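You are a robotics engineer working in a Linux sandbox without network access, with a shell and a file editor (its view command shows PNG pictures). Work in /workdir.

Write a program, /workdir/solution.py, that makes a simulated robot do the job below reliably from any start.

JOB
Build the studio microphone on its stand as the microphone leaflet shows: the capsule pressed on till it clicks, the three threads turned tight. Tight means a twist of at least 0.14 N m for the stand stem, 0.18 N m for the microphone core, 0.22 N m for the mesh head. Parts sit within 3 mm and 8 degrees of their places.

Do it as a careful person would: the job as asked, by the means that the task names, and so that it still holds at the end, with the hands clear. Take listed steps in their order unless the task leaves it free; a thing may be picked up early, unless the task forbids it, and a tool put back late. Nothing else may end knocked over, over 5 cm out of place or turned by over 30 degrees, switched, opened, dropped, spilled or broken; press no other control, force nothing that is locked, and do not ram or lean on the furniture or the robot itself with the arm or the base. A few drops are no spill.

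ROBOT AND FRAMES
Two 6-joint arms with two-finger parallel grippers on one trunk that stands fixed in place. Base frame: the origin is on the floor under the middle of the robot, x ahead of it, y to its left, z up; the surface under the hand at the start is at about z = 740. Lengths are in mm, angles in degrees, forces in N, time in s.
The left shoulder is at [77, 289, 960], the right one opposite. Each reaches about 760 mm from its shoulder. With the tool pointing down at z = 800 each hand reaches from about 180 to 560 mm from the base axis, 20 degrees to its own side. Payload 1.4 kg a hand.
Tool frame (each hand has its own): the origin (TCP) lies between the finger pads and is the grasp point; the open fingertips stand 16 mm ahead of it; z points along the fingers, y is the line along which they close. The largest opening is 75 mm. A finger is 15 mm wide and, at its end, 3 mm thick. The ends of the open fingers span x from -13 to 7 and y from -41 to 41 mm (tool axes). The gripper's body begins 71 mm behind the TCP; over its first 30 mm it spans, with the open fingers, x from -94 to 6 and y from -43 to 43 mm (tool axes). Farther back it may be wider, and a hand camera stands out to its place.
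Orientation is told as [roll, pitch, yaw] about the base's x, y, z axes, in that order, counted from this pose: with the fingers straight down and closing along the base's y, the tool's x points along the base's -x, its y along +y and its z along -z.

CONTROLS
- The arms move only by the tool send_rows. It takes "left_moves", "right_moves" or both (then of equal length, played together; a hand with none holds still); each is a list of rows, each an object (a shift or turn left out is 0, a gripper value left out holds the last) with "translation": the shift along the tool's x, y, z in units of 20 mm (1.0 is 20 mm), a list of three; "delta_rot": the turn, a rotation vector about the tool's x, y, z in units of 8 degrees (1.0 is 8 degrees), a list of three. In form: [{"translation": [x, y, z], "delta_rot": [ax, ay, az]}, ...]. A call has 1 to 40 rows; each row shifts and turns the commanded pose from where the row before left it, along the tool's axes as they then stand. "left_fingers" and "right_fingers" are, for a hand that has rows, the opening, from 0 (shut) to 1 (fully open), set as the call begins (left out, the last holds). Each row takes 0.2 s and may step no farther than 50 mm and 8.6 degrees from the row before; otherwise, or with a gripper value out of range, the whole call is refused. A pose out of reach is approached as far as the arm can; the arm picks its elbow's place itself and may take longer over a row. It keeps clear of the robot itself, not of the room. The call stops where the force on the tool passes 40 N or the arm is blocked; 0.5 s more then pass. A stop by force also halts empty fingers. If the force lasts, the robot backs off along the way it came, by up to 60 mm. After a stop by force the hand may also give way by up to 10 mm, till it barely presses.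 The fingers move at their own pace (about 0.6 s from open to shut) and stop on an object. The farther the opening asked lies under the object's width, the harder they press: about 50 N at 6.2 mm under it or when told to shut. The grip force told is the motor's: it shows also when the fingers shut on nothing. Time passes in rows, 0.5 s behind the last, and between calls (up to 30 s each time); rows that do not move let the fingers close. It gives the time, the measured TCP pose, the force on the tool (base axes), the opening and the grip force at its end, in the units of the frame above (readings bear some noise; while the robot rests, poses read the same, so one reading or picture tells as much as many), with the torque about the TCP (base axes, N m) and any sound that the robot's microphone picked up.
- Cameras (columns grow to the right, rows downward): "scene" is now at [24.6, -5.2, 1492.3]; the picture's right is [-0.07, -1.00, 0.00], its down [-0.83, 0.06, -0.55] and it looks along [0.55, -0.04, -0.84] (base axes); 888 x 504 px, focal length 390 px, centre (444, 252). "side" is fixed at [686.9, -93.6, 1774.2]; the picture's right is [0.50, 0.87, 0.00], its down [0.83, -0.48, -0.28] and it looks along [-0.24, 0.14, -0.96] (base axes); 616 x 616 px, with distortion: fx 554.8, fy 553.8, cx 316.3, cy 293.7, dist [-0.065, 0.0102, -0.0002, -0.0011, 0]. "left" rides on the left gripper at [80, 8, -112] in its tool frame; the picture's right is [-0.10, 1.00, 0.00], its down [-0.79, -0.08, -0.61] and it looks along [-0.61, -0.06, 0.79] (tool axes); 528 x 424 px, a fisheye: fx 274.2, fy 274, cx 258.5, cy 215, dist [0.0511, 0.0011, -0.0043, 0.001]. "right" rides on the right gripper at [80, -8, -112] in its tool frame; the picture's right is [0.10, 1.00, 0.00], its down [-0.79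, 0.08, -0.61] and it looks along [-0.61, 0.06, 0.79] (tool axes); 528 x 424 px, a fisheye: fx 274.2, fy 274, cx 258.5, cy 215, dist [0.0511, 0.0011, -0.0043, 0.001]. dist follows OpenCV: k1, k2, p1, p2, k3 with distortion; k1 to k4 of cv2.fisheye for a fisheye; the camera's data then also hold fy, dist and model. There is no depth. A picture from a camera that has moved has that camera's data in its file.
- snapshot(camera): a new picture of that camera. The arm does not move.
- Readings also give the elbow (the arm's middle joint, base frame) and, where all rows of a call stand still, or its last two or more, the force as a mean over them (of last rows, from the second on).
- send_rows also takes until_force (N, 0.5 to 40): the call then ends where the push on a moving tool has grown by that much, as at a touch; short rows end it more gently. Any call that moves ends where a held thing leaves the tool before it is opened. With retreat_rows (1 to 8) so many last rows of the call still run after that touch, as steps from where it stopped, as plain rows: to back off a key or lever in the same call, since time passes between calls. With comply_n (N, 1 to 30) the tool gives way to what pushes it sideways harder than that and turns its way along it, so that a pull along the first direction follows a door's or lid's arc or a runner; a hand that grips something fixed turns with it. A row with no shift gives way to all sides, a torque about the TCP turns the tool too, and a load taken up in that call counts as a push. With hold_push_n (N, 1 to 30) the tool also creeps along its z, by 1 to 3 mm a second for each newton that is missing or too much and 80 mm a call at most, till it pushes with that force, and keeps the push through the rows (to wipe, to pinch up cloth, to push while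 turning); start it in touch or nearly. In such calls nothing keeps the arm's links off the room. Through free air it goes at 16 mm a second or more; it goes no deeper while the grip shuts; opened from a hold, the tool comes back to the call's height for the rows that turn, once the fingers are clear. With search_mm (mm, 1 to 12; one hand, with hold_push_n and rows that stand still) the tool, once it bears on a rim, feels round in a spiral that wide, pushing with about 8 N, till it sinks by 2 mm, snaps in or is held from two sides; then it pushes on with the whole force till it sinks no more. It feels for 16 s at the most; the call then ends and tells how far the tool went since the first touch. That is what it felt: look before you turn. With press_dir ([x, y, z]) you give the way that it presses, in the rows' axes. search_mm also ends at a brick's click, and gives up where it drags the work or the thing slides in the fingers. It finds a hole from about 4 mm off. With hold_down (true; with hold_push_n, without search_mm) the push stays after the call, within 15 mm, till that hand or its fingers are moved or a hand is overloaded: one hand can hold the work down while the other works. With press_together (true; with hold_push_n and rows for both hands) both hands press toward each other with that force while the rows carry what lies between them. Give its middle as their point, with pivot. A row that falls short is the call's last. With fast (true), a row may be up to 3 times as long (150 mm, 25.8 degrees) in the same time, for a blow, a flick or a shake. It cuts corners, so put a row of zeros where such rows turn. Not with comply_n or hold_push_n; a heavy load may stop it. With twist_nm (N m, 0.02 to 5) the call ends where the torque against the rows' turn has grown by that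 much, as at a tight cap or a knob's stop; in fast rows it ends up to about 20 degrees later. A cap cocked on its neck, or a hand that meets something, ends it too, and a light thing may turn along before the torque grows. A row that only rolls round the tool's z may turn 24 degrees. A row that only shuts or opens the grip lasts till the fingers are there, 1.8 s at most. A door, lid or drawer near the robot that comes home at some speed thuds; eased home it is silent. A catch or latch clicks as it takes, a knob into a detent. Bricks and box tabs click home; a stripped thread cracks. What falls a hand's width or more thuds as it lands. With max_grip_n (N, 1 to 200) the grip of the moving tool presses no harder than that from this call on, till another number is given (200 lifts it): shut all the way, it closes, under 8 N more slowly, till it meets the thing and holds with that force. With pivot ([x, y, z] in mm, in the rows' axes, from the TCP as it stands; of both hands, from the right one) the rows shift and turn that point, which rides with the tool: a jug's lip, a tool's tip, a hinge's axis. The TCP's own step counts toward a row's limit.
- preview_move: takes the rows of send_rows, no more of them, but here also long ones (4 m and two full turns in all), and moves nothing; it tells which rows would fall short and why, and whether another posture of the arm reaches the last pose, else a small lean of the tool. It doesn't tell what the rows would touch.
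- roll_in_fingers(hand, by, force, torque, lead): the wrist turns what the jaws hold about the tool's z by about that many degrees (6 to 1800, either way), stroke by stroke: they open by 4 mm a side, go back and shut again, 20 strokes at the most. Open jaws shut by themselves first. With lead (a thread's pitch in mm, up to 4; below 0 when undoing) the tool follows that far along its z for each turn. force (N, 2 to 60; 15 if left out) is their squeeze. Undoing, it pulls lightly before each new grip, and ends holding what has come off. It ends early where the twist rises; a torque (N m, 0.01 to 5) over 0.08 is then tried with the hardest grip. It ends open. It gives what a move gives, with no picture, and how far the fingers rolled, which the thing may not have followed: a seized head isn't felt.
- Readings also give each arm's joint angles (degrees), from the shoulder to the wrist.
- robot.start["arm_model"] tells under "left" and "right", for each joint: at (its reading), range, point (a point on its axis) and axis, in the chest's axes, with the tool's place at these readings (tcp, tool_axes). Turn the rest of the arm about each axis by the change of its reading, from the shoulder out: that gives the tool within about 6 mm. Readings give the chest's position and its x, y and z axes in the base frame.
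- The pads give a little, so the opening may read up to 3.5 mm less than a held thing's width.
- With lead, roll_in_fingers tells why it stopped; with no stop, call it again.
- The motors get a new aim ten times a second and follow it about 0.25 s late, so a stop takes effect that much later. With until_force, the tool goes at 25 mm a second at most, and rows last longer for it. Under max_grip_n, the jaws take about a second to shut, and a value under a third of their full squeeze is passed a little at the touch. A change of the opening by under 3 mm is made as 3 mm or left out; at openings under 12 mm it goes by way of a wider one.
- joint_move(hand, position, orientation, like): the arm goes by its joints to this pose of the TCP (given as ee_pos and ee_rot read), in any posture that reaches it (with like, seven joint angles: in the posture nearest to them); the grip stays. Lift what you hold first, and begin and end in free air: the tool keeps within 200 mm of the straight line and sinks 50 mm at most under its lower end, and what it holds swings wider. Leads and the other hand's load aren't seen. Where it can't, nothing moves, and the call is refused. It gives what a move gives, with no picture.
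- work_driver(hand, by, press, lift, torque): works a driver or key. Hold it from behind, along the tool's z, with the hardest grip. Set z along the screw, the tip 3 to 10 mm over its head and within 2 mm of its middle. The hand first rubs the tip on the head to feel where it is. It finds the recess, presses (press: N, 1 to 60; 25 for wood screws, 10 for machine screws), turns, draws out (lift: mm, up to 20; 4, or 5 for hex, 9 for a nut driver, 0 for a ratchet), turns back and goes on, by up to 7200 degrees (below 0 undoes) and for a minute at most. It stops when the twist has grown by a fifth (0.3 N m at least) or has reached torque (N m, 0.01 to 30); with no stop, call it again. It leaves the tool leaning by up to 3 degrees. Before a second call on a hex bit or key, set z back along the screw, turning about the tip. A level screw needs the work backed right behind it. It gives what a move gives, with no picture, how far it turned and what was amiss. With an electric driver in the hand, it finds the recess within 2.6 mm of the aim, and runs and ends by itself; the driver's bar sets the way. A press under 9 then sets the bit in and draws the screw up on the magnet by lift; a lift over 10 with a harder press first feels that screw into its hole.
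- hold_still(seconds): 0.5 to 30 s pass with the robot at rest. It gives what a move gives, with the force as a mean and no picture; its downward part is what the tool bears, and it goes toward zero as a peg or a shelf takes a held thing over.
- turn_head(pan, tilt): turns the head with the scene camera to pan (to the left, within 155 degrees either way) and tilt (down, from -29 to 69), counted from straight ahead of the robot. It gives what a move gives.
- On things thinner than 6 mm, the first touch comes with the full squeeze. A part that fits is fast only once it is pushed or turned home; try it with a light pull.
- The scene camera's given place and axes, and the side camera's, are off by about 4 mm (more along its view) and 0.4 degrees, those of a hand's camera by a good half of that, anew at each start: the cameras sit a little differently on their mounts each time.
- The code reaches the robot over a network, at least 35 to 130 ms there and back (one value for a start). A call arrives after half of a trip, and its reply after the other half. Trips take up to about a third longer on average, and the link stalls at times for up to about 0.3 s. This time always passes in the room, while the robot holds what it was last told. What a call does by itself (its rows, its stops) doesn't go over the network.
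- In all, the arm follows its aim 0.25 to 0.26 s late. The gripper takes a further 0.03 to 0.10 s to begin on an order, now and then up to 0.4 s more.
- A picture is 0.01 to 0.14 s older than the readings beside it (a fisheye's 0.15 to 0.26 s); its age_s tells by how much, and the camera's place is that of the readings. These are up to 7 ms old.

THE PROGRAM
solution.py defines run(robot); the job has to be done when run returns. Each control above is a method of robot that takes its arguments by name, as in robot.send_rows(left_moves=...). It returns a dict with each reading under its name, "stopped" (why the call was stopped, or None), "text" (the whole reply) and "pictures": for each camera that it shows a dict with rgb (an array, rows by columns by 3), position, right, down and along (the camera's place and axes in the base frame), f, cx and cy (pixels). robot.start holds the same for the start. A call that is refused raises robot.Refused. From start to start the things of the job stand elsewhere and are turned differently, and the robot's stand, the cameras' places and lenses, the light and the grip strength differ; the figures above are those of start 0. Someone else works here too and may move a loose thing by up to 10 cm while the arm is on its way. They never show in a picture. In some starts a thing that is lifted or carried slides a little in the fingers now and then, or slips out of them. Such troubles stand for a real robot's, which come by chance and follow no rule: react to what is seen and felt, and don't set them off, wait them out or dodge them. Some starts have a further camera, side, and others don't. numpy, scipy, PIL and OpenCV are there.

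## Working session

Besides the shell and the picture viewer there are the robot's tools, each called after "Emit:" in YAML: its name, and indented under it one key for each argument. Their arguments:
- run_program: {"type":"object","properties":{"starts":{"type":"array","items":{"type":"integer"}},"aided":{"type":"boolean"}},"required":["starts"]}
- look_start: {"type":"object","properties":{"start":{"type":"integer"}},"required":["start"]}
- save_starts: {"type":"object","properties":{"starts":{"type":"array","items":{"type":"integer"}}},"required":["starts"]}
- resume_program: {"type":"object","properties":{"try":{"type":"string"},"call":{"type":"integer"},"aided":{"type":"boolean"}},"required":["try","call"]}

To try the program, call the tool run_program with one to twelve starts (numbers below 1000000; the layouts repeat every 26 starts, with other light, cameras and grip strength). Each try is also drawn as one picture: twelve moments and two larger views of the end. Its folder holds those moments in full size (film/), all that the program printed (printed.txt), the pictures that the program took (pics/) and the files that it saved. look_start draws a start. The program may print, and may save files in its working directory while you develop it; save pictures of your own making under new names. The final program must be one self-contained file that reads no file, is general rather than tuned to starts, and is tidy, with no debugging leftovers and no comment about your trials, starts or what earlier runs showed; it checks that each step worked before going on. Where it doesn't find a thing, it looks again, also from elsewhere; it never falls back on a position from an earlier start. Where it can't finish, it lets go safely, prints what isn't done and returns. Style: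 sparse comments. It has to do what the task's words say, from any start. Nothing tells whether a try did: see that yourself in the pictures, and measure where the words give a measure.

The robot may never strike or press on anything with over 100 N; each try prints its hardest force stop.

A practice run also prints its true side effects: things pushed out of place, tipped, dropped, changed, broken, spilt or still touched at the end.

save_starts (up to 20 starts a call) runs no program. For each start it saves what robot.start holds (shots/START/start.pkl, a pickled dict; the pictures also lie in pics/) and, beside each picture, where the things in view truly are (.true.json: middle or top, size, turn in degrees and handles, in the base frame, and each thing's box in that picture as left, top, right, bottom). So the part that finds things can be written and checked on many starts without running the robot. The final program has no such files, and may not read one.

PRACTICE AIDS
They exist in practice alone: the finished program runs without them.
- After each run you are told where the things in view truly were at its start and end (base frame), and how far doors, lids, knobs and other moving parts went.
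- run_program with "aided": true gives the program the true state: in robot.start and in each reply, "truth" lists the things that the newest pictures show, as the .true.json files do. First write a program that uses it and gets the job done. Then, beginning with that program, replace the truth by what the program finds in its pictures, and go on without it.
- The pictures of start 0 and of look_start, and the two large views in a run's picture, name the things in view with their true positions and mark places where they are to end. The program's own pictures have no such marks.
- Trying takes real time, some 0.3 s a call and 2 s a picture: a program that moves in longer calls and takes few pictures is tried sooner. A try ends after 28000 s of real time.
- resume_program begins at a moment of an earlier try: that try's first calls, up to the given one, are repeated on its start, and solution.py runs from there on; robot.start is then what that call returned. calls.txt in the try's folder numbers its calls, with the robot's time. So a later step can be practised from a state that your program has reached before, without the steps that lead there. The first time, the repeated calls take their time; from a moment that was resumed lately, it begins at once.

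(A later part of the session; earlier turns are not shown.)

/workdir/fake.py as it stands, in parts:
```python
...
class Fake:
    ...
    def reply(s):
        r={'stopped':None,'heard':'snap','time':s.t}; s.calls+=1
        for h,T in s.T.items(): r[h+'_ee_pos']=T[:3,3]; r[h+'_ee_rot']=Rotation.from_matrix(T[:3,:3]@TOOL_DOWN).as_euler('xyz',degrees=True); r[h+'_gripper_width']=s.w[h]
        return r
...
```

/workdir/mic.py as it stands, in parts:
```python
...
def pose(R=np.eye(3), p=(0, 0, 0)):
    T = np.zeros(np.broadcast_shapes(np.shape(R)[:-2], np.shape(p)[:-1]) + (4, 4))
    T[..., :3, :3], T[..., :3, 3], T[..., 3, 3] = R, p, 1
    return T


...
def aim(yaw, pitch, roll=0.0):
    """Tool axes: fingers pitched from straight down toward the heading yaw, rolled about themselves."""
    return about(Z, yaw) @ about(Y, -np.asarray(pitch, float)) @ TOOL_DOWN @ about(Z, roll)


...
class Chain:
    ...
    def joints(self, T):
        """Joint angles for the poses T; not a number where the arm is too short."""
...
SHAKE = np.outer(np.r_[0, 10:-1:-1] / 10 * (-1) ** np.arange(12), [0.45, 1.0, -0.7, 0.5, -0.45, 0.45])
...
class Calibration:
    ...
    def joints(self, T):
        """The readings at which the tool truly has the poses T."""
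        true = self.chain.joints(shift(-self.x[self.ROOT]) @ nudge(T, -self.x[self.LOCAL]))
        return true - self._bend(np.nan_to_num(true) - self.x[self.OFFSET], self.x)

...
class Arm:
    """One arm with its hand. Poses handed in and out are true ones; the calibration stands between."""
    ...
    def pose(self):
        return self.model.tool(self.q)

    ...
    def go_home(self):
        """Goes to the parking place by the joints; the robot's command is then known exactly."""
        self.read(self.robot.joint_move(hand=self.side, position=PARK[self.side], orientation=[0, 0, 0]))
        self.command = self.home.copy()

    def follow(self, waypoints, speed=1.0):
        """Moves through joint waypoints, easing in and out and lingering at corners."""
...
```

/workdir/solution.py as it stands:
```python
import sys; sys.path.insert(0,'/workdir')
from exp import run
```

```bash
cd /workdir; cat src/37_sight.py; cat exp.py devrun.py devsol.py build.py
```

```text
# ---------------------------------------------------------------- finding parts

# Where parts may lie, in the board's frame.
AREA_LOW, AREA_HIGH = np.array([-190.0, -340]), np.array([300.0, 600])
PLAIN_EDGE = 0.25
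# Scores from which a find counts at all, and from which it needs no second view.
FAINT, CLEAR = 45, 130
Find = namedtuple("Find", "part pose score edges colour seen")


def hidden(points, eye, solids):
    """Which points the solids hide from the eye."""
    steps = np.r_[1, 2.5, 5, 8, np.arange(12, 60, 6), np.arange(60, 300, 8)]
    rays = points[:, None] + np.minimum(steps, norm(eye - points)[:, None])[..., None] * unit(eye - points)[:, None]
    return clearance(rays, np.zeros(len(steps)), [solid._replace(pad=0) for solid in solids], 0.0) < -0.3


def colours_of(view):
    """Each pixel's colour in the terms of LOOKS."""
    log = view.log - view.white
    raw = np.log(view.rgb.mean(-1) + 14)
    grain = cv2.medianBlur(cv2.GaussianBlur(np.abs(raw - cv2.medianBlur(raw, 5)), (0, 0), 1.2), 3)
    return np.dstack([log[..., 0] - log[..., 1], log[..., 2] - log[..., 1], log.mean(-1),
                      np.log(grain + 0.02) - np.log(np.median(grain) + 0.02)])


def weigh_looks(view, board, solids):
    """Notes in the view, for each pixel and look, how much likelier its colour is with that look than on the ground."""
    colours, uv = colours_of(view), view.pixel_grid()
    width, count = np.array([0.035, 0.05, 0.2, 0.4]), np.array([64, 48, 18, 7])
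    cells = np.clip((colours - [-0.5, -1.5, -2.2, -0.6]) / width, 0, count - 1).astype(int)
    cells = np.ravel_multi_index(tuple(np.moveaxis(cells, -1, 0)), count)
    top, low, high = (carry(inverse(board), view.ground(uv, z))[..., :2] for z in (BOARD_Z, TABLE_Z, BOARD_Z + STAND_HEIGHT))
    far = norm(low - carry(inverse(board), [view.eye])[0, :2]) ** 2 + (view.eye[2] - TABLE_Z) ** 2
    blur = 1 + norm(view.eye - board[:3, 3]) / view.focal[0]
    stand = np.minimum(norm(top - STAND[:2]), norm(high - STAND[:2])) < STAND_RADIUS + blur
    green = (np.abs(top) < BOARD_HALF - blur).all(-1)
    rim = ~green & ((np.abs(top) < BOARD_HALF + blur).all(-1) | (np.abs(low) < BOARD_HALF + blur).all(-1))
    table = ~green & ~rim & ((low > AREA_LOW) & (low < AREA_HIGH)).all(-1)
    known = view.covered.copy()
    for solid in solids:
        if len(solid.half) == 3 or solid.half[0] < STAND_RADIUS:
            view.shade(known, corners(solid), 1)
    free, ground, rest = view.inside(uv, 1) & (known == 0), np.zeros(cells.shape), ~(green | rim | table)
    far[rest] = 1
    for zone, reach in ((green & ~stand, ~table), (table, ~green), (rim, 0.4 * rim), (stand, 4.0 * stand), (rest, rest)):
        tally = np.bincount(cells[zone & free], far[zone & free], count.prod()) / (far[zone & free].sum() + 1)
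        density = gaussian_filter(tally.reshape(count), 0.7, truncate=3).ravel() / width.prod()
        ground = np.maximum(ground, reach * density[cells])
    own = np.stack([(0.375 / np.array(spread) / (1 + ((colours - mean) / spread) ** 2 / 4) ** 2.5).prod(-1)
                    for mean, spread in LOOKS.values()], -1)
    odds = np.log(0.12 + 0.88 * own / (0.2 * ground + 0.1 * own.max(-1) + 0.003)[..., None])
    view.odds = np.float32(odds * free[..., None])


def edge_match(edges, uv, along):
    """How well the picture's edges run along these directions at the pixels uv."""
    x, y = np.moveaxis(unit(along), -1, 0)
    found = sample(edges, uv)
    return found[..., 0] * (y * y - x * x) - found[..., 1] * 2 * x * y


def colour_match(view, uv, looks):
    columns, rows = np.moveaxis(np.clip(uv + 0.5, 0, np.array(view.green.shape[::-1]) - 1).astype(int), -1, 0)
    return view.odds[rows, columns, looks]


def colour_weight(view, point):
    """What a square mm of colour counts against a mm of edge; edges blur first with distance."""
    return 0.005 + 0.022 * norm(point - view.eye) / view.focal[0]


def showing(part, eye, spacing):
    """Outline points, their pieces and lengths, then skin points, their looks and areas, that show to the eye."""
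    points, pieces = part.outline(eye, spacing)
    free = ~hidden(points, eye, part.solids(pose()))
    skin, normals, looks = part.skin
    areas = dot(normals, unit(eye - skin))
    bare = (areas > 0) & ~hidden(skin, eye, part.solids(pose()))
    return ((points[free], pieces[free], norm(np.cross(pieces, unit(eye - points)))[free]),
            (skin[bare], looks[bare], areas[bare]))


class Likeness:
    """How well poses of a part near T suit a view."""

    def __init__(self, view, part, T, solids, focus=None):
        self.view, self.balance = view, colour_weight(view, part.middle(T))
        spacing = max(1.5, 2.5 * norm(part.middle(T) - view.eye) / view.focal[0], part.radius / 10)
        outline, skin = showing(part, carry(inverse(T), [view.eye])[0], spacing)
        whole = outline[2].sum()
        (self.points, pieces, self.lengths), (self.skin, self.looks, self.areas) = (
            [values[view.inside(view.pixels(world), 3) & ~hidden(world, view.eye, solids)] for values in group]
            for group in (outline, skin) for world in [carry(T, group[0])])
        self.seen, world = self.lengths.sum() / whole, carry(T, self.points)
        self.along = view.pixels(world + 0.1 * rotate(T, pieces)) - view.pixels(world)
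        if focus is not None:
            self.lengths = self.lengths / (1 + (norm(world - focus) / 40) ** 2)

    def edges(self, poses):
        return edge_match(self.view.edges, self.view.pixels(carry(poses, self.points)), self.along) @ self.lengths

    def colour(self, poses):
        return colour_match(self.view, self.view.pixels(carry(poses, self.skin)), self.looks) @ self.areas

    def __call__(self, poses):
        return self.edges(poses) - PLAIN_EDGE * self.lengths.sum() + self.balance * self.colour(poses)


def climb(score_near, place, x, spread, rounds=9, count=120):
    """Finds the best pose by drawing ever closer samples round x. place turns parameters into poses."""
    draw, shape = np.random.default_rng(0), np.diag(np.square(spread, dtype=float))
    for k in range(rounds):
        if k % 3 == 0:
            score = score_near(place(x[None])[0])
        trials = np.vstack([x, draw.multivariate_normal(x, shape, count)])
        best = trials[np.argsort(-score(place(trials)))[:count // 8]]
        weights = np.linspace(1, 0.1, len(best)) ** 2
        shape = 0.25 * shape + 0.75 * np.einsum("n,ni,nj->ij", weights, best - x, best - x) / weights.sum()
        x = weights @ best / weights.sum()
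    return place(x[None])[0]


def judge(views, part, T, solids):
    terms = [Likeness(view, part, T, solids) for view in views]
    score, edges, colour, length, area = np.sum(
        [[term(T), term.edges(T), term.colour(T), term.lengths.sum(), term.areas.sum()] for term in terms], 0)
    return Find(part, T, score, edges / (length + 1), colour / (area + 1), max(term.seen for term in terms))


def fit_resting(views, part, T, board, solids, reach, rounds=9, count=96):
    """The part's resting pose near T that suits the views best."""
    def score_near(T):
        terms = [Likeness(view, part, T, solids) for view in views]
        return lambda poses: sum(term(poses) for term in terms)

    middle, axis = part.middle(T), T[:3, 2]
    leaning = abs(relief(carry(inverse(board), middle[None])[0, :2])[0]) < part.size
    upright = abs(axis[2]) > 0.6
    if upright and not leaning:
        axis, turns = Z * np.sign(axis[2]), [0, 0]
    elif upright:
        turns = [2.5 * reach, 2.5 * reach]
    else:
        turns = [2 * reach, 2.5 * reach if leaning else 1.5]
    pivots = np.array([X, Y] if upright else [Z, unit(np.cross(Z, axis))])

    def place(x):
        return part.rest(part.around(middle + x[:, :2] @ [X, Y], rotate(turn(x[:, 2:] @ pivots), axis)), board)

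    return judge(views, part, climb(score_near, place, np.zeros(4), [reach, reach] + turns, rounds, count), solids)


def fit_free(views, part, T, side, solids, spread, far):
    """The pose near T that suits the views best.

    Its six parameters are shifts along and turns about side, the line across that, and the part's axis.
    spread is how much each of them is in doubt, and far holds other values of them that are worth a try.
    """
    axis = T[:3, 2]
    across = unit(np.cross(axis, side))
    frame = pose(np.c_[np.cross(across, axis), across, axis], part.middle(T))

    def place(x):
        return frame @ pose(turn(x[:, 3:]), x[:, :3]) @ inverse(frame) @ T

    def score_near(near):
        def score(poses):
            x = step_between(pose(), inverse(frame) @ poses @ inverse(T) @ frame)
            return sum(term(poses) for term in terms) - 2 * np.log1p((x / (spread + 1e-3)) ** 2).sum(-1)

        terms = [Likeness(view, part, near, solids) for view in views]
        return score

    starts, merit = [np.zeros(6)], score_near(T)(place(far))
    for _ in range(3):
        starts.append(far[merit.argmax()])
        merit[norm((far - starts[-1]) / [3, 3, 3, 8, 8, 8]) < 1] = -np.inf
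    poses = [climb(score_near, place, x, np.minimum(spread, [1.2, 1.2, 1.2, 3, 3, 3])) for x in starts]
    return judge(views, part, max(poses, key=lambda found: score_near(found)(found)), solids)


def anchor(view, parts, solids, focus, reach=4):
    """Shifts the camera across its sight till the view suits the parts' edges near focus. Gives the shift."""
    steps = np.c_[tuple(grid(*[np.linspace(-reach, reach, 41)] * 2))] @ axis_pose(focus, focus - view.eye)[:3, :2].T
    score = -2 * np.log1p(dot(steps, steps) / 2)
    for part in parts:
        others = [solid for other in parts if other is not part for solid in other.solids()]
        score = score + Likeness(view, part, part.pose, solids + others, focus).edges(shift(-steps) @ part.pose)
    view.T = shift(steps[score.argmax()]) @ view.T
    return steps[score.argmax()]


@cache
def sketches(part):
    """Evenly spread samples of what shows of a round part, and their weight, for each 10 degrees off its axis."""
    def thin(group, count):
        sums = np.cumsum(group[2])
        keep = np.searchsorted(sums, (np.arange(count) + 0.5) / count * sums[-1])
        return group[0][keep] - part.height / 2 * Z, group[1][keep], sums[-1] / count

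    views = [showing(part, 300 * about(Y, angle)[:, 2] + part.height / 2 * Z, 1.5) for angle in np.arange(0.1, 181, 10)]
    columns = map(np.array, zip(*[thin(outline, 40) + thin(skin, 16) for outline, skin in views]))
    return [np.float32(values) if values.dtype == float else values for values in columns]


def rough_scores(view, edges, part, middles, axes):
    """A quick likeness for many places of a round part's middle, each with its axis."""
    sight, uv = view.eye - middles, view.pixels(middles)
    aside = unit(np.cross(axes, sight) + 1e-6)
    frames = np.stack([np.cross(aside, axes), aside, axes], 1)
    spans = np.float32(np.dstack([view.pixels(middles[:, None] + frames) - uv[:, None],
                                  frames @ (sight / dot(sight, sight)[:, None])[..., None]]))
    rows = np.round(angle_between(axes, unit(sight)) / 10).astype(int)
    points, pieces, length, skin, looks, area = (values[rows] for values in sketches(part))
    points, skin = (np.float32(uv[:, None]) + q[..., :2] / (1 - q[..., 2:]) for q in (points @ spans, skin @ spans))
    lines, colours = edge_match(edges, points, pieces @ spans[..., :2]), colour_match(view, skin, looks)
    return (1.6 * lines - PLAIN_EDGE).sum(1) * length + colour_weight(view, middles) * colours.sum(1) * area


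def likely_spots(view, part, board, solids, within):
    """The spots (x, y in the board's frame) where the view shows most of the part's colours and most edges."""
    spots = np.c_[tuple(grid(*[np.arange(a, b, 4) for a, b in zip(AREA_LOW, AREA_HIGH)]))]
    centres = carry(board, np.c_[spots, level(spots) + min(part.radius, part.height / 2)])
    near = norm(centres - part.middle()) < within if within else norm(centres - view.eye) < view.range
    at = np.flatnonzero(near & view.inside(view.pixels(centres)))
    at = at[clearance(centres[at, None], np.zeros(1), solids) > 2]
    own = view.odds[..., np.unique(part.skin[2])].max(-1) + 2 * np.minimum(norm(view.edges), 1)
    out = np.vstack([np.zeros(3), heading(np.arange(0, 360, 45.0)) * 0.8 * part.radius])
    merit = sample(cv2.GaussianBlur(own, (0, 0), 1.5), view.pixels(centres[at, None] + out)).mean(1)
    return spots[at[np.argsort(-merit)[:1500]]]


def ways_to_lie(part, spots):
    """Middles and axes, in the board's frame, of the part at these spots: level, or tipped over the board's edge."""
    ways = heading(np.arange(0, 180 if part.either_way else 360, 10.0 if part.height > 70 else 15.0))
    axes = np.vstack([Z, -Z, ways if part.height > part.radius else ways[:0]])
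    spots, axes = np.repeat(spots, len(axes), 0), np.tile(axes, (len(spots), 1))
    beyond, out, above, below = relief(spots)
    extent = np.where(axes[:, 2] == 0, np.abs(dot(axes, out)) * part.height / 2, part.radius)
    tips = (beyond > -4) & (beyond < extent)
    angle = np.degrees(np.arcsin((above - below) / np.maximum(beyond + extent, 18)))
    axes = np.vstack([axes, rotate(turn(np.cross(Z, out[tips]) * angle[tips, None]), axes[tips])])
    floor = np.r_[np.where(beyond < 0, above, below), below[tips]]
    return np.c_[np.vstack([spots, spots[tips]]), floor - part.lowest(part.around(np.zeros(3), axes))], axes


def propose(view, part, board, solids, within):
    """Rough poses at which the view suits the part."""
    spots, found = likely_spots(view, part, board, solids, within), []
    if not len(spots):
        return found
    middles, axes = ways_to_lie(part, spots)
    middles, axes = carry(board, middles), axes @ board[:3, :3].T
    edges = cv2.GaussianBlur(view.edges, (0, 0), 1.3 * view.focal[0] / np.percentile(norm(middles - view.eye), 20))
    scores = np.concatenate([rough_scores(view, edges, part, middles[k:k + 4000], axes[k:k + 4000])
                             for k in range(0, len(axes), 4000)])
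    while len(found) < (10 if part.height > part.radius else 4) and scores.max() > 0:
        middle, axis = middles[scores.argmax()], axes[scores.argmax()]
        near = norm(middles - middle) < part.size / 2 + 4
        scores[near] *= np.where(axes[near] @ axis > 0.85, 0, 0.85)
        along = part.around(middle + np.outer(np.arange(-16, 17, 2), unit(view.eye - middle)), axis)
        found.append(along[np.abs(part.rest(along, board) - along)[:, 2, 3].argmin()])
    return found


def clashes(part, T, solids):
    inner = part.middle(T) + 0.75 * (carry(T, part.hull) - part.middle(T))
    return clearance(inner[None], np.zeros(1), [solid._replace(pad=0) for solid in solids])[0] < -1


def candidates(view, part, board, solids, within=None):
    """The few poses of the part that suit the view best: anywhere, or within this distance of its believed place."""
    def fit(starts, *effort):
        finds = [fit_resting([view], part, T, board, solids, *effort) for T in starts]
        return sorted((find for find in finds if not clashes(part, find.pose, solids)), key=lambda find: -find.score)

    starts = propose(view, part, board, solids, within) + [part.pose] * bool(within)
    starts = [find.pose for find in fit(starts, 2.5, 3, 96)[:5]]
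    if starts and not part.either_way:
        body = max(part.bands, key=lambda band: band.high - band.low)
        starts.append(starts[0] @ swing((body.low + body.high) / 2 * Z, X, 180))
    return fit(starts, 1.3, 6, 64)


def blanked(view, solids):
    """A copy of the view in which these solids give no evidence."""
    view, taken = copy(view), np.zeros_like(view.covered)
    for solid in solids:
        view.shade(taken, corners(solid), 2)
    view.odds, view.edges = (np.where(taken[..., None], 0, values) for values in (view.odds, view.edges))
    return view


def search(view, parts, board, solids):
    """Where the parts show in the view. Each place goes to the part that explains it best."""
    pending, chosen = {part: candidates(view, part, board, solids) for part in parts}, []
    while any(pending.values()):
        best = max((finds[0] for finds in pending.values() if finds), key=lambda find: find.score)
        part = best.part
        if best.score < FAINT:
            break
        if judge([view], part, best.pose, solids).score < 0.75 * best.score or clashes(part, best.pose, solids):
            pending[part] = candidates(view, part, board, solids)
        else:
            chosen.append(pending.pop(part)[0])
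            view, solids = blanked(view, part.solids(best.pose)), solids + part.solids(best.pose)
    return chosen


class Layout:
    """What is known of the board and the things on it, and the pictures taken since anything was moved."""

    def __init__(self, board):
        self.board, self.views = board, []
        self.base, *self.parts = make_parts()
        self.shield = self.parts[-1]
        self.base.pose, self.base.fitted, self.base.doubt = board @ shift(STAND), True, 1.5
        self.shield.pose, self.shield.doubt = board @ shift(HOLDER + X), 2

    def loose(self):
        return [part for part in self.parts[:-1] if not part.fitted and not part.held]

    def stack(self):
        return [part for part in [self.base] + self.parts if part.fitted]

    def seat(self, part, height=0.0):
        return self.base.pose @ part.seat @ shift(height * Z)

    def move_stack(self, motion):
        for part in self.stack():
            part.pose = motion @ part.pose

    def solids(self, *without):
        """The fixtures and all parts but the given ones."""
        parts = [part for part in [self.base] + self.parts if part.pose is not None and part not in without]
        return fixtures(self.board) + [solid for part in parts for solid in part.solids(pad=part.doubt)]

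    def note(self, view):
        weigh_looks(view, self.board, self.solids(*self.loose()) + view.screens)
        self.views = self.views[:1] + self.views[1:][-7:] + [view]

    def survey(self, view):
        """Places all loose parts by one picture from the head."""
        self.views = []
        self.note(view)
        for find in search(view, self.loose(), self.board, self.solids(*self.loose()) + view.screens):
            if find.score > CLEAR:
                find.part.pose, find.part.doubt = find.pose, 4

    def showing(self, part, T, count):
        """The nearest views that show the part at T."""
        views = [view for view in self.views if norm(part.middle(T) - view.eye) < view.range
                 and Likeness(view, part, T, self.solids(part)).seen > 0.5]
        return views[:1] + sorted(views[1:], key=lambda view: norm(part.middle(T) - view.eye))[:count - 1]

    def refit(self, part, T, reach):
        views = self.showing(part, T, 4)
        return fit_resting(views, part, T, self.board, self.solids(part), reach, 6, 64) if views else Find(part, T, 0, 0, 0, 0)

    def seek(self, part, shunned):
        """Places the part where the views agree on it best, away from the shunned solids."""
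        others = [solid for other in self.loose() if other is not part and other.pose is not None for solid in other.solids()]
        views, solids = self.views, self.solids(part) + shunned
        self.views = [blanked(view, others) for view in views]
        finds = [self.refit(part, find.pose, 2) for view in self.views
                 for find in candidates(view, part, self.board, solids + view.screens)[:3]]
        self.views, best = views, max(finds, key=lambda find: find.score, default=None)
        part.pose, part.doubt = best.pose if best and best.score > FAINT else None, 4

    def confirm(self, part, view):
        """Refines the part's pose and its neighbours' by a close view. False where the part isn't there."""
        self.note(view)
        solids = self.solids(part) + view.screens
        if part is self.shield and part.pose[2, 2] > 0.9:
            return fit_free([view], part, part.pose, X, solids, np.array([2, 2, 1, 1, 1, 1]), np.zeros((1, 6))).edges > 0.45
        finds = candidates(view, part, self.board, solids, 25)
        if not finds:
            return False
        best = max((self.refit(part, T, 1.3) for T in [part.pose] + [find.pose for find in finds[:3]]),
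                   key=lambda find: find.score)
        here = fit_resting([view], part, best.pose, self.board, solids, 0.8, 3, 64)
        if here.score < 0.5 * finds[0].score:
            best = here = finds[0]
        if here.edges < 0.45 or here.colour < -1.1:
            return False
        turned = part.either_way and dot(best.pose[:3, 2], part.pose[:3, 2]) < 0
        part.pose, part.doubt = part.flipped(best.pose) if turned else best.pose, 0
        for other in self.loose():
            if other is not part and other.pose is not None and norm(other.middle() - part.middle()) < 150:
                find = self.refit(other, other.pose, 2)
                other.pose, other.doubt = find.pose, 1 if find.edges > 0.5 else 4
        return True
import devrun
from devrun import *
SPIRAL=np.vstack([np.zeros(3),0.42*np.sqrt(np.arange(1,10))[:,None]*heading(137.5*np.arange(1,10))])
class Exp(Assembly):
    def h(s,arm): return s.offset(arm.part,arm.held_pose)[1]
    def rel(s,arm): return (inverse(s.layout.seat(arm.part))@arm.held_pose)[:3,3]
    def jq(s,arm,asides,hs):
        part=arm.part; S=s.layout.seat(part); T=tool_like(part,S,arm.grip.H,arm.pose)
        return arm.model.joints(shift(asides+np.outer(hs,Z))@T)
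    def dip(s,arm,aside,amp):
        part=arm.part; r=s.rel(arm); top=part.entry+4
        hs=np.r_[np.linspace(r[2],top,4)[1:],top,top,np.linspace(top,part.entry-6,11)]
        asides=np.vstack([np.tile(r*[1,1,0],(3,1)),np.tile(aside,(13,1))])
        q=s.jq(arm,asides,hs); sign=(-1)**np.arange(len(q))
        if amp: rows=q+arm.lead+np.outer(sign*amp,SHAKE[1])
        else: rows=q+arm.lead+np.clip(np.diff(np.vstack([arm.q,q]),axis=0)*3,-FRICTION,FRICTION)
        arm.run(np.vstack([rows,q[-1]+arm.lead]))
    def shove(s,arm,force,amp=1):
        r=s.rel(arm); q=s.jq(arm,r[None]*[.5,.5,0],[r[2]-2])[0]
        arm.run(q+arm.lead+arm.lean(q,-force*Z)+amp*SHAKE)
    def resync(s,arm):
        r=arm.reply; arm.read(s.robot.joint_move(hand=arm.side,position=list(r[arm.side+'_ee_pos']),orientation=list(r[arm.side+'_ee_rot'])))
        R=Rotation.from_euler("xyz",r[arm.side+"_ee_rot"],degrees=True).as_matrix()@TOOL_DOWN
        arm.command=arm.chain.joints(pose(R,r[arm.side+'_ee_pos'])); arm.lead*=0
    def trials(s,part,variants,n):
        layout=s.layout; rng=np.random.default_rng(1)
        arm=s.fetch(part,s.entry_costs(part,grips_of(part)).min(-1))
        spin=part.spins[s.entry_costs(part,[arm.grip])[s.arms.index(arm),0].argmin()]
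        s.hover(arm,tool_for(layout.seat(part,part.over+8),spin,arm.grip.H),10); s.attend(arm,part,part.entry)
        for k in range(n):
            for v in variants:
                s.line_up(arm,layout.seat(part,part.entry+4)); out=[]; t0=devrun.R.t
                if v=='search':
                    r=s.robot.send_rows(**{arm.side+'_moves':[{}]*2},hold_push_n=4,search_mm=3,press_dir=(-arm.pose[2,:3]).tolist())
                    arm.read(r); arm.command=arm.q.copy(); out.append(s.rel(arm)); out.append(r['text'][-330:].replace('\n',' ') if k==0 else r['stopped'])
                else:
                    for aside in SPIRAL[:8]:
                        s.dip(arm,aside,v); out.append(s.rel(arm))
                        if s.h(arm)<part.entry-3: break
                        s.shove(arm,3 if part.height<15 else 6); out.append('s'); out.append(s.rel(arm))
                        if s.h(arm)<part.entry-3.5: break
                t1=devrun.R.t; s.gauge(arm)
                log('TRIAL',part.name.split()[-1],v,'t %.0f'%(t1-t0),'w %.1f'%arm.opening,*out,'| seen',s.rel(arm),tshow(part))
                r=s.rel(arm); hs=np.linspace(r[2],part.entry+14,8)[1:]
                arm.run(s.jq(arm,r[None]*[1,1,0],hs)+arm.lead+np.outer((-1)**np.arange(7)*.4,SHAKE[1]))
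                if v=='search': s.resync(arm)
                arm.line(shift(rng.normal(size=3)*[4,4,0])@arm.pose,.4)
        s.line_up(arm,layout.seat(part,part.entry+4))
        for aside in SPIRAL:
            s.dip(arm,aside,.5)
            if s.h(arm)<part.entry-3: break
        s.lower(arm,np.zeros(3),4.5); s.leave(arm); s.inspect(arm,part)
    def build(s,done):
        s.begin(); P=s.layout.parts
        s.fit(P[0],s.screw); s.survey(); P[1].squeeze=20
        for part,var,n in ((P[1],(0,.45,.7,'search'),4),(P[-1],(0,.45,.7,'search'),3)):
            try: s.trials(part,var,n)
            except Trouble: s.withdraw()
            s.survey()
def run(robot):
    mic.Assembly=Exp; devrun.run(robot)
from dev import *
import mic, traceback, os
class Spy:
    def __init__(s,robot):
        s.r=robot; s.start=robot.start; s.Refused=robot.Refused; s.tr=truth(robot.start); s.calls=0; s.t=0; s.pic=None; s.npic=0; s.seen={}
    def __getattr__(s,k):
        f=getattr(s.r,k)
        def call(**kw):
            r=f(**kw); s.calls+=1; s.t=r.get('time',s.t); t=truth(r)
            for n,x in t.items():
                if n in s.tr and n in NAMES.values() and norm(np.array(x['centre'])-s.tr[n]['centre'])>12 and not any(NAMES[p]==n for p in TOUCHED): log('   MOVED',n,s.tr[n]['centre'],x['centre'])
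                s.seen[n]=s.calls
            s.tr.update(t)
            if k=='snapshot': s.pic=r['pictures'][kw['camera']]
            if r.get('heard') or r.get('stopped'): log('   !!',r.get('heard'),r.get('stopped'))
            return r
        return call
R=None; TOUCHED=set(); T0=time.time(); DUMP=[]; J=None
def log(*a):
    with open('log.txt','a') as f: print('%4d %4.0f %4.0f'%(R.calls,R.t,time.time()-T0),*a,file=f)
def tshow(p,rel=True):
    t=R.tr.get(NAMES[p.name]); b=R.tr.get(NAMES['stand base'])
    if not t or not b: return ''
    c=np.array(t['centre'],float)
    if rel: c=c-[*b['centre'][:2],752]-p.seat[:3,3]-[0,0,p.height/2]
    return 'TRUE%s %s y%.0f t%.0f'%('' if R.seen.get(NAMES[p.name],0)>=R.calls-2 else '(old)',c,t['yaw'],t['tilt'])
def bshow(p,T):
    S=J.layout.seat(p); return '%s tilt %s'%(p.middle(T)-p.middle(S),np.degrees(T[:2,2]))
def wrap(cls,name,before=None,after=None):
    f=getattr(cls,name)
    def g(*a,**k):
        if before: before(*a,**k)
        r=f(*a,**k)
        if after: after(r,*a,**k)
        return r
    setattr(cls,name,g)
def off():
    b=R.tr.get(NAMES['stand base']); return J.layout.base.pose[:3,3]-[*b['centre'][:2],752] if b else 0
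def perr_(p):
    t=R.tr.get(NAMES[p.name])
    if p.pose is None: return 'None'
    if not t: return '%s ax %s'%(p.middle(),p.pose[:3,2])
    d,e=terr(p,p.pose,t,off()); return 'err %s %.0fdeg'%(d,e)
wrap(Layout,'survey',after=lambda r,L,v:log('survey',*['%s:%s'%(p.name.split()[-1],perr_(p)) for p in L.loose() if p.pose is None or (R.tr and norm(terr(p,p.pose,R.tr[NAMES[p.name]],off())[0])>8)]))
wrap(Layout,'seek',after=lambda r,L,p,s:log('seek',p.name,perr_(p)))
wrap(Layout,'confirm',after=lambda r,L,p,v:log('confirm',p.name,r,perr_(p),tshow(p,False)))
wrap(mic,'plan_move',after=lambda m,p,*a:log('plan',p.name,m.arm.side,'lean %.0f w %.0f'%(m.grip.lean,m.grip.width),m.grip.H[:3,3],'cost %.1f spin %.0f'%(m.grip.cost,m.spin),None if m.target is None else (m.target[:3,3],m.target[:3,2])))
wrap(Arm,'take',before=lambda a,p,g:TOUCHED.add(p.name),after=lambda r,a,p,g:log('took',p.name,'w %.1f'%a.opening,'lean %.1f'%a.grip.lean,a.grip.H[:3,3],'F',a.reply[a.side+'_gripper_force']))
def _look(v,b,a): v.raw=R.pic; v.T0=v.T.copy(); v.side=a.side
wrap(Bench,'look',after=_look)
wrap(mic,'anchor',after=lambda r,v,*a:setattr(v,'anch',r))
def _free(f,views,p,T,side,solids,spread,far):
    log('  fit',p.name,'prior',bshow(p,T),'->',bshow(p,f.pose),'e %.2f c %.2f'%(f.edges,f.colour),'anch',*[getattr(v,'anch',None) for v in views],tshow(p))
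    if SAVE:
        DUMP.append(dict(call=R.calls,name=p.name,T=T,side=side,spread=spread,found=f.pose,held=p.held,truth=dict(R.tr),base=J.layout.base.pose,board=J.layout.board,stack={q.name:q.pose for q in J.layout.stack()},
            views=[dict(raw={k:x for k,x in v.raw.items()},T0=v.T0,T=v.T,covered=np.packbits(v.covered>0),white=v.white,side=v.side) for v in views]))
wrap(mic,'fit_free',after=_free)
wrap(Assembly,'lower',before=lambda j,a,*k:log(' lower from',bshow(a.part,a.held_pose)),after=lambda r,j,a,*k:log(' lowered',bshow(a.part,a.held_pose),'effort',a.effort()))
wrap(Assembly,'stroke',after=lambda r,j,a,p,w,pace:log('  stroke',a.side,2.5*r[0],p.turned,r[1],'M %.2f w %.1f'%(-a.effort()[5],a.opening)))
wrap(Assembly,'reach',before=lambda j,a,p,g,T:log(' reach',a.side,p.name,'lean %.0f'%g.lean,g.H[:3,3],g.width))
wrap(Assembly,'withdraw',before=lambda j:log('withdraw',traceback.format_exc(limit=-3).replace('\n',' | ')[-420:] if sys.exc_info()[0] else ''))
def _fit(r,j,p,f): log('DONE',p.name,tshow(p),'real %.0f'%(time.time()-T0))
wrap(Assembly,'fit',after=_fit)
def _init(r,j,robot):
    global J; J=j
wrap(Assembly,'__init__',after=_init)
def _gbj(a):
    l=a.command-a.q
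    if np.abs(l).max()>1: log('   LEAD at park',a.side,l)
wrap(Arm,'go_home',before=_gbj)
SAVE=True
def run(robot,upto=None):
    global R; R=Spy(robot)
    try: mic.run(R)
    except Exception: log(traceback.format_exc()); print(traceback.format_exc()[-200:])
    finally:
        if SAVE: pickle.dump(DUMP,open('dump.pkl','wb'))
        print('calls',R.calls,'sim %.0f real %.0f'%(R.t,time.time()-T0))
import sys
sys.path.insert(0,'/workdir')
from devrun import run
import glob,sys
s=''.join(open(f).read() for f in sorted(glob.glob('/workdir/src/*.py')))
open('/workdir/mic.py','w').write(s)
if len(sys.argv)>1: open('/workdir/solution.py','w').write(s)
```

```bash
cd /workdir; ls runs | grep 039; cat lg.py; for s in 3 19; do echo == $s; grep -n -v "fit " runs/039_start$s/log.txt | tail -22 | cut -c1-420; done
```

```text
039_start0
039_start13
039_start19
039_start3
import sys,re,glob
# condensed log view: lg.py run start [from [to]]
f=glob.glob(f'runs/{int(sys.argv[1]):03d}_start{sys.argv[2]}/log.txt')[0]
lo=int(sys.argv[3]) if len(sys.argv)>3 else 0; hi=int(sys.argv[4]) if len(sys.argv)>4 else 10**9
out=[]
for l in open(f):
    w=l.split()
    if not w or not w[0].isdigit(): print(l.rstrip()[:200]); continue
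    if not lo<=int(w[0])<=hi: continue
    l=' '.join([w[0],w[1]]+w[3:]).replace('[ ','[').replace('microphone ','').replace('stand ','').replace('rubber ','')
    if len(sys.argv)<=3:
        if w[3] in('fit','lowered','confirm','took','lower') and 'False' not in l: continue
        if w[3]=='survey' and len(w)==4: continue
        if w[3]=='stroke': print('|',w[5],w[7][0],w[9],end=' '); continue
    print(l[:260])
== 3
111:         ~~~~~~~^^^
112:  File "/workdir/mic.py", line 2124, in run
113:    job.build(done)
114:    ~~~~~~~~~^^^^^^
115:  File "/workdir/exp.py", line 58, in build
116:    except Trouble: s.withdraw()
117:                    ~~~~~~~~~~^^
118:  File "/workdir/devrun.py", line 33, in g
119:    r=f(*a,**k)
120:  File "/workdir/mic.py", line 2090, in withdraw
121:    self.let_go(arm)
122:    ~~~~~~~~~~~^^^^^
123:  File "/workdir/mic.py", line 2080, in let_go
124:    return self.put_down(arm, resting_places(part, layout.board, self.solids(), [arm]))
125:           ~~~~~~~~~~~~~^^^^^^^^^^^^^^^^^^^^^^^^^^^^^^^^^^^^^^^^^^^^^^^^^^^^^^^^^^^^^^^
126:  File "/workdir/mic.py", line 1807, in put_down
127:    if np.isfinite(costs.min()):
128:                   ~~~~~~~~~^^
130:    return umr_minimum(a, axis, None, out, keepdims, initial, where)
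131:ValueError: zero-size array to reduction operation minimum which has no identity
132:
== 19
106:         ~~~~~~~^^^
107:  File "/workdir/mic.py", line 2124, in run
108:    job.build(done)
109:    ~~~~~~~~~^^^^^^
110:  File "/workdir/exp.py", line 58, in build
111:    except Trouble: s.withdraw()
112:                    ~~~~~~~~~~^^
113:  File "/workdir/devrun.py", line 33, in g
114:    r=f(*a,**k)
115:  File "/workdir/mic.py", line 2090, in withdraw
116:    self.let_go(arm)
117:    ~~~~~~~~~~~^^^^^
118:  File "/workdir/mic.py", line 2080, in let_go
119:    return self.put_down(arm, resting_places(part, layout.board, self.solids(), [arm]))
120:           ~~~~~~~~~~~~~^^^^^^^^^^^^^^^^^^^^^^^^^^^^^^^^^^^^^^^^^^^^^^^^^^^^^^^^^^^^^^^
121:  File "/workdir/mic.py", line 1807, in put_down
122:    if np.isfinite(costs.min()):
123:                   ~~~~~~~~~^^
125:    return umr_minimum(a, axis, None, out, keepdims, initial, where)
126:ValueError: zero-size array to reduction operation minimum which has no identity
127:
```

```bash
cd /workdir; for s in 3 19; do echo == $s; grep -v "fit " runs/039_start$s/log.txt | grep -E "^ *[0-9]+ " | tail -9 | cut -c1-460; done; sed -n 388,410p runs/039_start3/calls.txt | cut -c1-260
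```

```text
== 3
 408  898 1117 survey
 410  910 1130 confirm pop shield True err [-1.5  2.3 -0.5] 2deg TRUE [ 593. -210.  852.] y-90 t2
 410  910 1130 plan pop shield right lean 60 w 14 [70.4  0.  50.3] cost 0.2 spin 0 None
 413  916 1136 confirm pop shield True err [-1.8  2.1 -0.5] 2deg TRUE [ 593. -210.  852.] y-90 t2
 419  932 1147 took pop shield w 13.3 lean 60.0 [69.8  0.  50.7] F 26.4
 422  941 1154    !! thud None
 422  941 1154 withdraw      ~~~~~~~~~~~~~~^^^^ |   File "/workdir/mic.py", line 1322, in fingers |     self.run([self.command] * (2 + int(abs(opening - self.opening) / 15)), opening) |     ~~~~~~~~^^^^^^^^^^^^^^^^^^^^^^^^^^^^^^^^^^^^^^^^^^^^^^^^^^^^^^^^^^^^^^^^^^^^^^^ |   File "/workdir/mic.py", line 1258, in run |     raise Trouble("the %s slipped in the fingers" % self.part.name) | mic.Trouble: the rubber damper slipped in the fingers | 
 428  955 1169    !! None stopped in row 7 (left hand): the force on the tool passed its limit at 44 N (the readings are from after the stop); the commanded pose is now the measured one
 429  958 1172 Traceback (most recent call last):
== 19
 384  874 1082    LEAD at park right [-0.2  0.1 -1.   0.6 -0.1 -0.1]
 388  877 1089 survey
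 390  887 1101 confirm pop shield True err [-4.2  0.4 -0.5] 2deg TRUE [ 643. -310.  852.] y-90 t2
 390  887 1101 plan pop shield right lean 70 w 14 [77.2  0.  39.4] cost 0.2 spin 0 None
 393  895 1108 confirm pop shield True err [-4.2  0.4 -0.5] 2deg TRUE [ 643. -310.  852.] y-90 t2
 399  910 1120 took pop shield w 13.1 lean 70.0 [77.5  0.  38.6] F 30.1
 402  918 1128    !! thud None
 402  918 1128 withdraw      ~~~~~~~~~~~~~~^^^^ |   File "/workdir/mic.py", line 1322, in fingers |     self.run([self.command] * (2 + int(abs(opening - self.opening) / 15)), opening) |     ~~~~~~~~^^^^^^^^^^^^^^^^^^^^^^^^^^^^^^^^^^^^^^^^^^^^^^^^^^^^^^^^^^^^^^^^^^^^^^^ |   File "/workdir/mic.py", line 1258, in run |     raise Trouble("the %s slipped in the fingers" % self.part.name) | mic.Trouble: the rubber damper slipped in the fingers | 
 404  923 1131 Traceback (most recent call last):
388 857.2 s snapshot
389 860.7 s send_rows
390 863.8 s send_rows
391 866.8 s send_rows
392 869.9 s send_rows
393 870.0 s snapshot
394 870.2 s snapshot
395 873.9 s send_rows
396 878.2 s send_rows
397 879.0 s joint_move
398 882.7 s send_rows
399 882.8 s snapshot
400 884.9 s send_rows
401 887.9 s send_rows
402 889.8 s send_rows
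403 890.9 s send_rows
404 895.2 s send_rows
405 896.0 s joint_move
406 896.9 s joint_move
407 897.8 s joint_move
408 897.9 s snapshot
409 909.9 s send_rows
410 910.1 s snapshot
```

```bash
cd /workdir; for s in 3 19; do echo == $s; grep -E "^ *[0-9]+ " runs/039_start$s/log.txt | awk '$1>340 && $1<410' | cut -c1-600 | tail -12; done
```

```text
== 3
 357  790  989 TRIAL damper search t 5 w 32.8 [0.8 1.4 1.4] stopped in row 2 (left hand): it sank and bears again, or is held from two sides; the commanded pose is now the measured one | seen [-0.5 -0.6  1.1] TRUE [0. 0. 1.] y148 t2
 362  796  998   fit rubber damper prior [-2.   2.9 26.7] tilt [ 0.8 -0.7] -> [-0.4  2.  26.6] tilt [ 1.3 -1.2] e 1.39 c -1.16 anch [-0.4 -0.7  0. ] [0. 0. 0.] TRUE [ 0.  2. 26.] y137 t1
 367  806 1010   fit rubber damper prior [-0.2 -0.8 24.4] tilt [-0.1 -0.1] -> [-0.4 -0.8 24.4] tilt [-0.1 -0.3] e 1.38 c -1.13 anch [-0.4 -0.9  0.2] [-0.2  0.1  0. ] TRUE [ 0. -1. 24.] y137 t1
 378  838 1042   fit rubber damper prior [-1.1  0.5 10.1] tilt [0.1 0.1] -> [-0.8  0.3 10.1] tilt [-0.3  0.3] e 1.36 c -1.14 anch [-0.3 -0.  -0.5] [-0.2  0.  -0.2] TRUE [-1.  0. 10.] y138 t1
 378  838 1042 TRIAL damper 0 t 21 w 32.0 [ 0.7  0.9 20.9] s [ 0.6  1.1 20.1] [ 0.7  1.  20.6] s [ 0.7  1.7 20.2] [ 0.9  0.1 20. ] s [-0.9  0.4 10.7] | seen [-0.8  0.3 10.2] TRUE [-1.  0. 10.] y138 t1
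 382  844 1050   fit rubber damper prior [-12.   -6.   25.8] tilt [ 0.2 -0.3] -> [-12.4  -5.9  26. ] tilt [-0.5 -0.2] e 1.38 c -1.17 anch [-0.3 -0.7  0. ] [0. 0. 0.] TRUE [-12.  -6.  26.] y137 t1
 388  857 1065   fit rubber damper prior [ 2.8 -0.1 21.2] tilt [-0.8  0.3] -> [ 4.4 -1.2 20.5] tilt [-3.1  1.3] e 1.17 c -1.35 anch [-0.1 -0.4  0.2] [ 0.2 -0.1  0. ] TRUE [ 3.  0. 20.] y138 t1
 394  870 1083   fit rubber damper prior [ 1.6 -1.8  0.9] tilt [ 0.1 -0.5] -> [ 3.8 -3.3  0.6] tilt [-5.8  2.4] e 0.97 c -0.72 anch [-0.3 -1.   0.4] [-0.2  0.1  0. ] TRUE [0. 0. 1.] y137 t3
 394  870 1083 withdraw s.trials(part,var,n) |          ~~~~~~~~^^^^^^^^^^^^ |   File "/workdir/exp.py", line 32, in trials |     s.line_up(arm,layout.seat(part,part.entry+4)); out=[]; t0=devrun.R.t |     ~~~~~~~~~^^^^^^^^^^^^^^^^^^^^^^^^^^^^^^^^^^^^ |   File "/workdir/mic.py", line 1923, in line_up |     raise Trouble("the %s can't be lined up in this grip" % arm.part.name) | mic.Trouble: the rubber damper can't be lined up in this grip | 
 403  891 1105    !! None stopped in row 3 (left hand): the force on the tool passed its limit at 45 N (the readings are from after the stop); the commanded pose is now the measured one
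 404  895 1108    LEAD at park left [ 0.4  0.2 -1.2  1.2 -0.7 -0.3]
 408  898 1117 survey
== 19
 382  870 1079    LEAD at park left [ 0.9 -1.1  1.6 -0.8 -0.8 -0.8]
 384  874 1082    LEAD at park right [-0.2  0.1 -1.   0.6 -0.1 -0.1]
 388  877 1089 survey
 390  887 1101   fit pop shield prior [ 115.8 -240.7  -14. ] tilt [0. 0.] -> [ 128.2 -241.2  -18.3] tilt [-0.7 -0.3] e 1.25 c 0.00 anch None TRUE [ 120.  -241.   -13.5] y-90 t2
 390  887 1101 confirm pop shield True err [-4.2  0.4 -0.5] 2deg TRUE [ 643. -310.  852.] y-90 t2
 390  887 1101 plan pop shield right lean 70 w 14 [77.2  0.  39.4] cost 0.2 spin 0 None
 393  895 1108   fit pop shield prior [ 115.8 -240.7  -14. ] tilt [0. 0.] -> [ 128.  -240.6  -12.4] tilt [-2.  -0.1] e 1.23 c 0.00 anch [-0.   0.3 -0.3] TRUE [ 120.  -241.   -13.5] y-90 t2
 393  895 1108 confirm pop shield True err [-4.2  0.4 -0.5] 2deg TRUE [ 643. -310.  852.] y-90 t2
 399  910 1120 took pop shield w 13.1 lean 70.0 [77.5  0.  38.6] F 30.1
 402  918 1128    !! thud None
 402  918 1128 withdraw      ~~~~~~~~~~~~~~^^^^ |   File "/workdir/mic.py", line 1322, in fingers |     self.run([self.command] * (2 + int(abs(opening - self.opening) / 15)), opening) |     ~~~~~~~~^^^^^^^^^^^^^^^^^^^^^^^^^^^^^^^^^^^^^^^^^^^^^^^^^^^^^^^^^^^^^^^^^^^^^^^ |   File "/workdir/mic.py", line 1258, in run |     raise Trouble("the %s slipped in the fingers" % self.part.name) | mic.Trouble: the rubber damper slipped in the fingers | 
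 404  923 1131 Traceback (most recent call last):
```

```bash
cd /workdir; cat dev.py | head -60; cat > exp2.py <<'EOF'
import sys; sys.path.insert(0,'/workdir')
from dev import *
import mic, pickle
def run(robot):
    arms=[mic.Arm(robot,s) for s in ('left','right')]
    for a in arms: a.go_home()
    a=arms[0]; out=[]
    T=pose(aim(-30,35),[520,60,1000]); q0=a.chain.joints(T)
    a.follow([q0]); a.run(q0+SHAKE)
    for j,step in ((3,.05),(4,.05),(1,.07),(0,.04)):
        for d in [1]*10+[-1]*18+[1]*12:
            c=a.command.copy(); c[j]+=d*step
            a.run([c,c]); out.append((j,c-q0,a.q-q0,np.array(a.reply['left_ee_pos']),np.array(a.reply['left_joint angles'])))
        a.run(q0+SHAKE)
    pickle.dump(out,open('stair.pkl','wb')); print(q0,a.reply['left_ee_pos'],a.reply['left_ee_rot'])
EOF
echo "import sys
sys.path.insert(0,'/workdir')
from exp2 import run" > solution.py; python3 build.py
```

```text
import sys,pickle,time
sys.path.insert(0,'/workdir')
from mic import *
np.set_printoptions(precision=1,suppress=True,linewidth=200)
def truth(r):
    t=r.get('truth') or []
    if isinstance(t,dict): t=t['things']
    return {x['name']:x for x in t}
NAMES={'stand base':'microphone stand base','stand stem':'stand stem','rubber damper':'rubber damper','microphone core':'microphone core','sleeve':'microphone sleeve','trim ring':'trim ring','capsule':'microphone capsule','mesh head':'mesh head','pop shield':'pop shield'}
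def truth_pose(part,t,sign=1,board=None):
    ax=about(Z,t['yaw']+90*sign)@about(Y,t['tilt'])@Z
    if board is not None and 5<t['tilt']<55:
        d=np.array(t['centre'][:2])-board[:2,3]; k=(BOARD_HALF-np.abs(d)).argmin()
        ax=np.sin(np.radians(t['tilt']))*np.eye(3)[k]*np.sign(d[k])+np.cos(np.radians(t['tilt']))*Z
    return part.around(np.array(t['centre'],float),ax)
def terr(part,T,t,off=0):
    """middle error, axis error (sign of heading unknown for lying parts)"""
    d=part.middle(T)-np.array(t['centre'])-off; a=T[:3,2]
    if t['tilt']<55: e=abs(angle_between(a*(np.sign(a[2]) if part.either_way else 1),Z)-t['tilt'])
    else:
        C=[about(Z,t['yaw']+90*s)@about(Y,t['tilt'])@Z for s in(1,-1)]
        e=min(angle_between(a*sg,c) for c in C for sg in((1,-1) if part.either_way else (1,)))
    return d,e
```

Emit:
run_program:
  starts: [3,19]
  aided: true

```text
start 3: the program ran to its end; ended at 191 s after 168 calls; force stops 0; side effects: none; picture: runs/040_start3/film.png
truly, at the start (base frame, mm): rubber damper middle [518.0, 292.0, 757.0], turned 176.0 degrees; microphone sleeve middle [408.0, 30.0, 776.0], turned -56.0 degrees; trim ring middle [411.0, -249.0, 756.0], turned 107.0 degrees; pop shield middle [592.0, -210.0, 852.0], turned -90.0 degrees; stand stem middle [499.0, 363.0, 752.0], turned 108.0 degrees; microphone core middle [421.0, 284.0, 772.0], turned -14.0 degrees; microphone capsule middle [439.0, -88.0, 762.0], turned -124.0 degrees; mesh head middle [704.0, -128.0, 762.0], turned 93.0 degrees; microphone stand base middle [530.0, 30.0, 768.0], turned -90.0 degrees; microphone work board middle [520.0, 30.0, 754.0], turned -90.0 degrees; folded orange t-shirt middle [513.0, -410.0, 771.0], turned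 -89.0 degrees; folded orange t-shirt middle [523.0, -406.0, 750.0], turned -91.0 degrees
truly, at the end (base frame, mm): rubber damper middle [518.0, 292.0, 757.0], turned 176.0 degrees; microphone sleeve middle [408.0, 30.0, 776.0], turned -56.0 degrees; trim ring middle [411.0, -249.0, 756.0], turned 107.0 degrees; pop shield middle [592.0, -210.0, 852.0], turned -90.0 degrees; stand stem middle [499.0, 363.0, 752.0], turned 108.0 degrees; microphone core middle [421.0, 284.0, 772.0], turned -14.0 degrees; microphone capsule middle [439.0, -88.0, 762.0], turned -124.0 degrees; mesh head middle [704.0, -128.0, 762.0], turned 93.0 degrees; microphone stand base middle [530.0, 30.0, 768.0], turned -90.0 degrees; microphone work board middle [520.0, 30.0, 754.0], turned -90.0 degrees; folded orange t-shirt middle [513.0, -410.0, 771.0], turned -89.0 degrees; folded orange t-shirt middle [523.0, -406.0, 750.0], turned -91.0 degrees; earplug case middle [530.0, -695.0, 749.0], turned -2.0 degrees
[-27.3  34.3 -30.5 -38.7  -1.6  -2.3] [519.6, 59.6, 999.3] [-0.1, -35.0, -30.1]

start 19: the program ran to its end; ended at 180 s after 168 calls; force stops 0; side effects: none; picture: runs/040_start19/film.png
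truly, at the start (base frame, mm): rubber damper middle [478.0, 218.0, 757.0], turned -146.0 degrees; microphone sleeve middle [677.0, 163.0, 776.0], turned -26.0 degrees; trim ring middle [440.0, -260.0, 756.0], turned 136.0 degrees; pop shield middle [642.0, -310.0, 852.0], turned -90.0 degrees; stand stem middle [450.0, 142.0, 764.0], turned 90.0 degrees; microphone core middle [533.0, 122.0, 772.0], turned -60.0 degrees; microphone capsule middle [562.0, -237.0, 762.0], turned 15.0 degrees; mesh head middle [693.0, -56.0, 775.0], turned 80.0 degrees; folded orange t-shirt middle [563.0, -510.0, 771.0], turned -89.0 degrees; folded orange t-shirt middle [573.0, -506.0, 750.0], turned -91.0 degrees
truly, at the end (base frame, mm): rubber damper middle [478.0, 218.0, 757.0], turned -146.0 degrees; microphone sleeve middle [677.0, 163.0, 776.0], turned -26.0 degrees; trim ring middle [440.0, -260.0, 756.0], turned 136.0 degrees; pop shield middle [642.0, -310.0, 852.0], turned -90.0 degrees; stand stem middle [450.0, 142.0, 764.0], turned 90.0 degrees; microphone core middle [533.0, 122.0, 772.0], turned -60.0 degrees; microphone capsule middle [562.0, -237.0, 762.0], turned 15.0 degrees; mesh head middle [693.0, -56.0, 775.0], turned 80.0 degrees; microphone stand base middle [580.0, -70.0, 768.0], turned -90.0 degrees; microphone work board middle [570.0, -70.0, 754.0], turned -90.0 degrees; folded orange t-shirt middle [563.0, -510.0, 771.0], turned -89.0 degrees; folded orange t-shirt middle [573.0, -506.0, 750.0], turned -91.0 degrees
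[-27.2  34.2 -30.5 -38.7  -1.6  -2.3] [519.5, 59.2, 997.7] [0.0, -34.8, -29.9]
```

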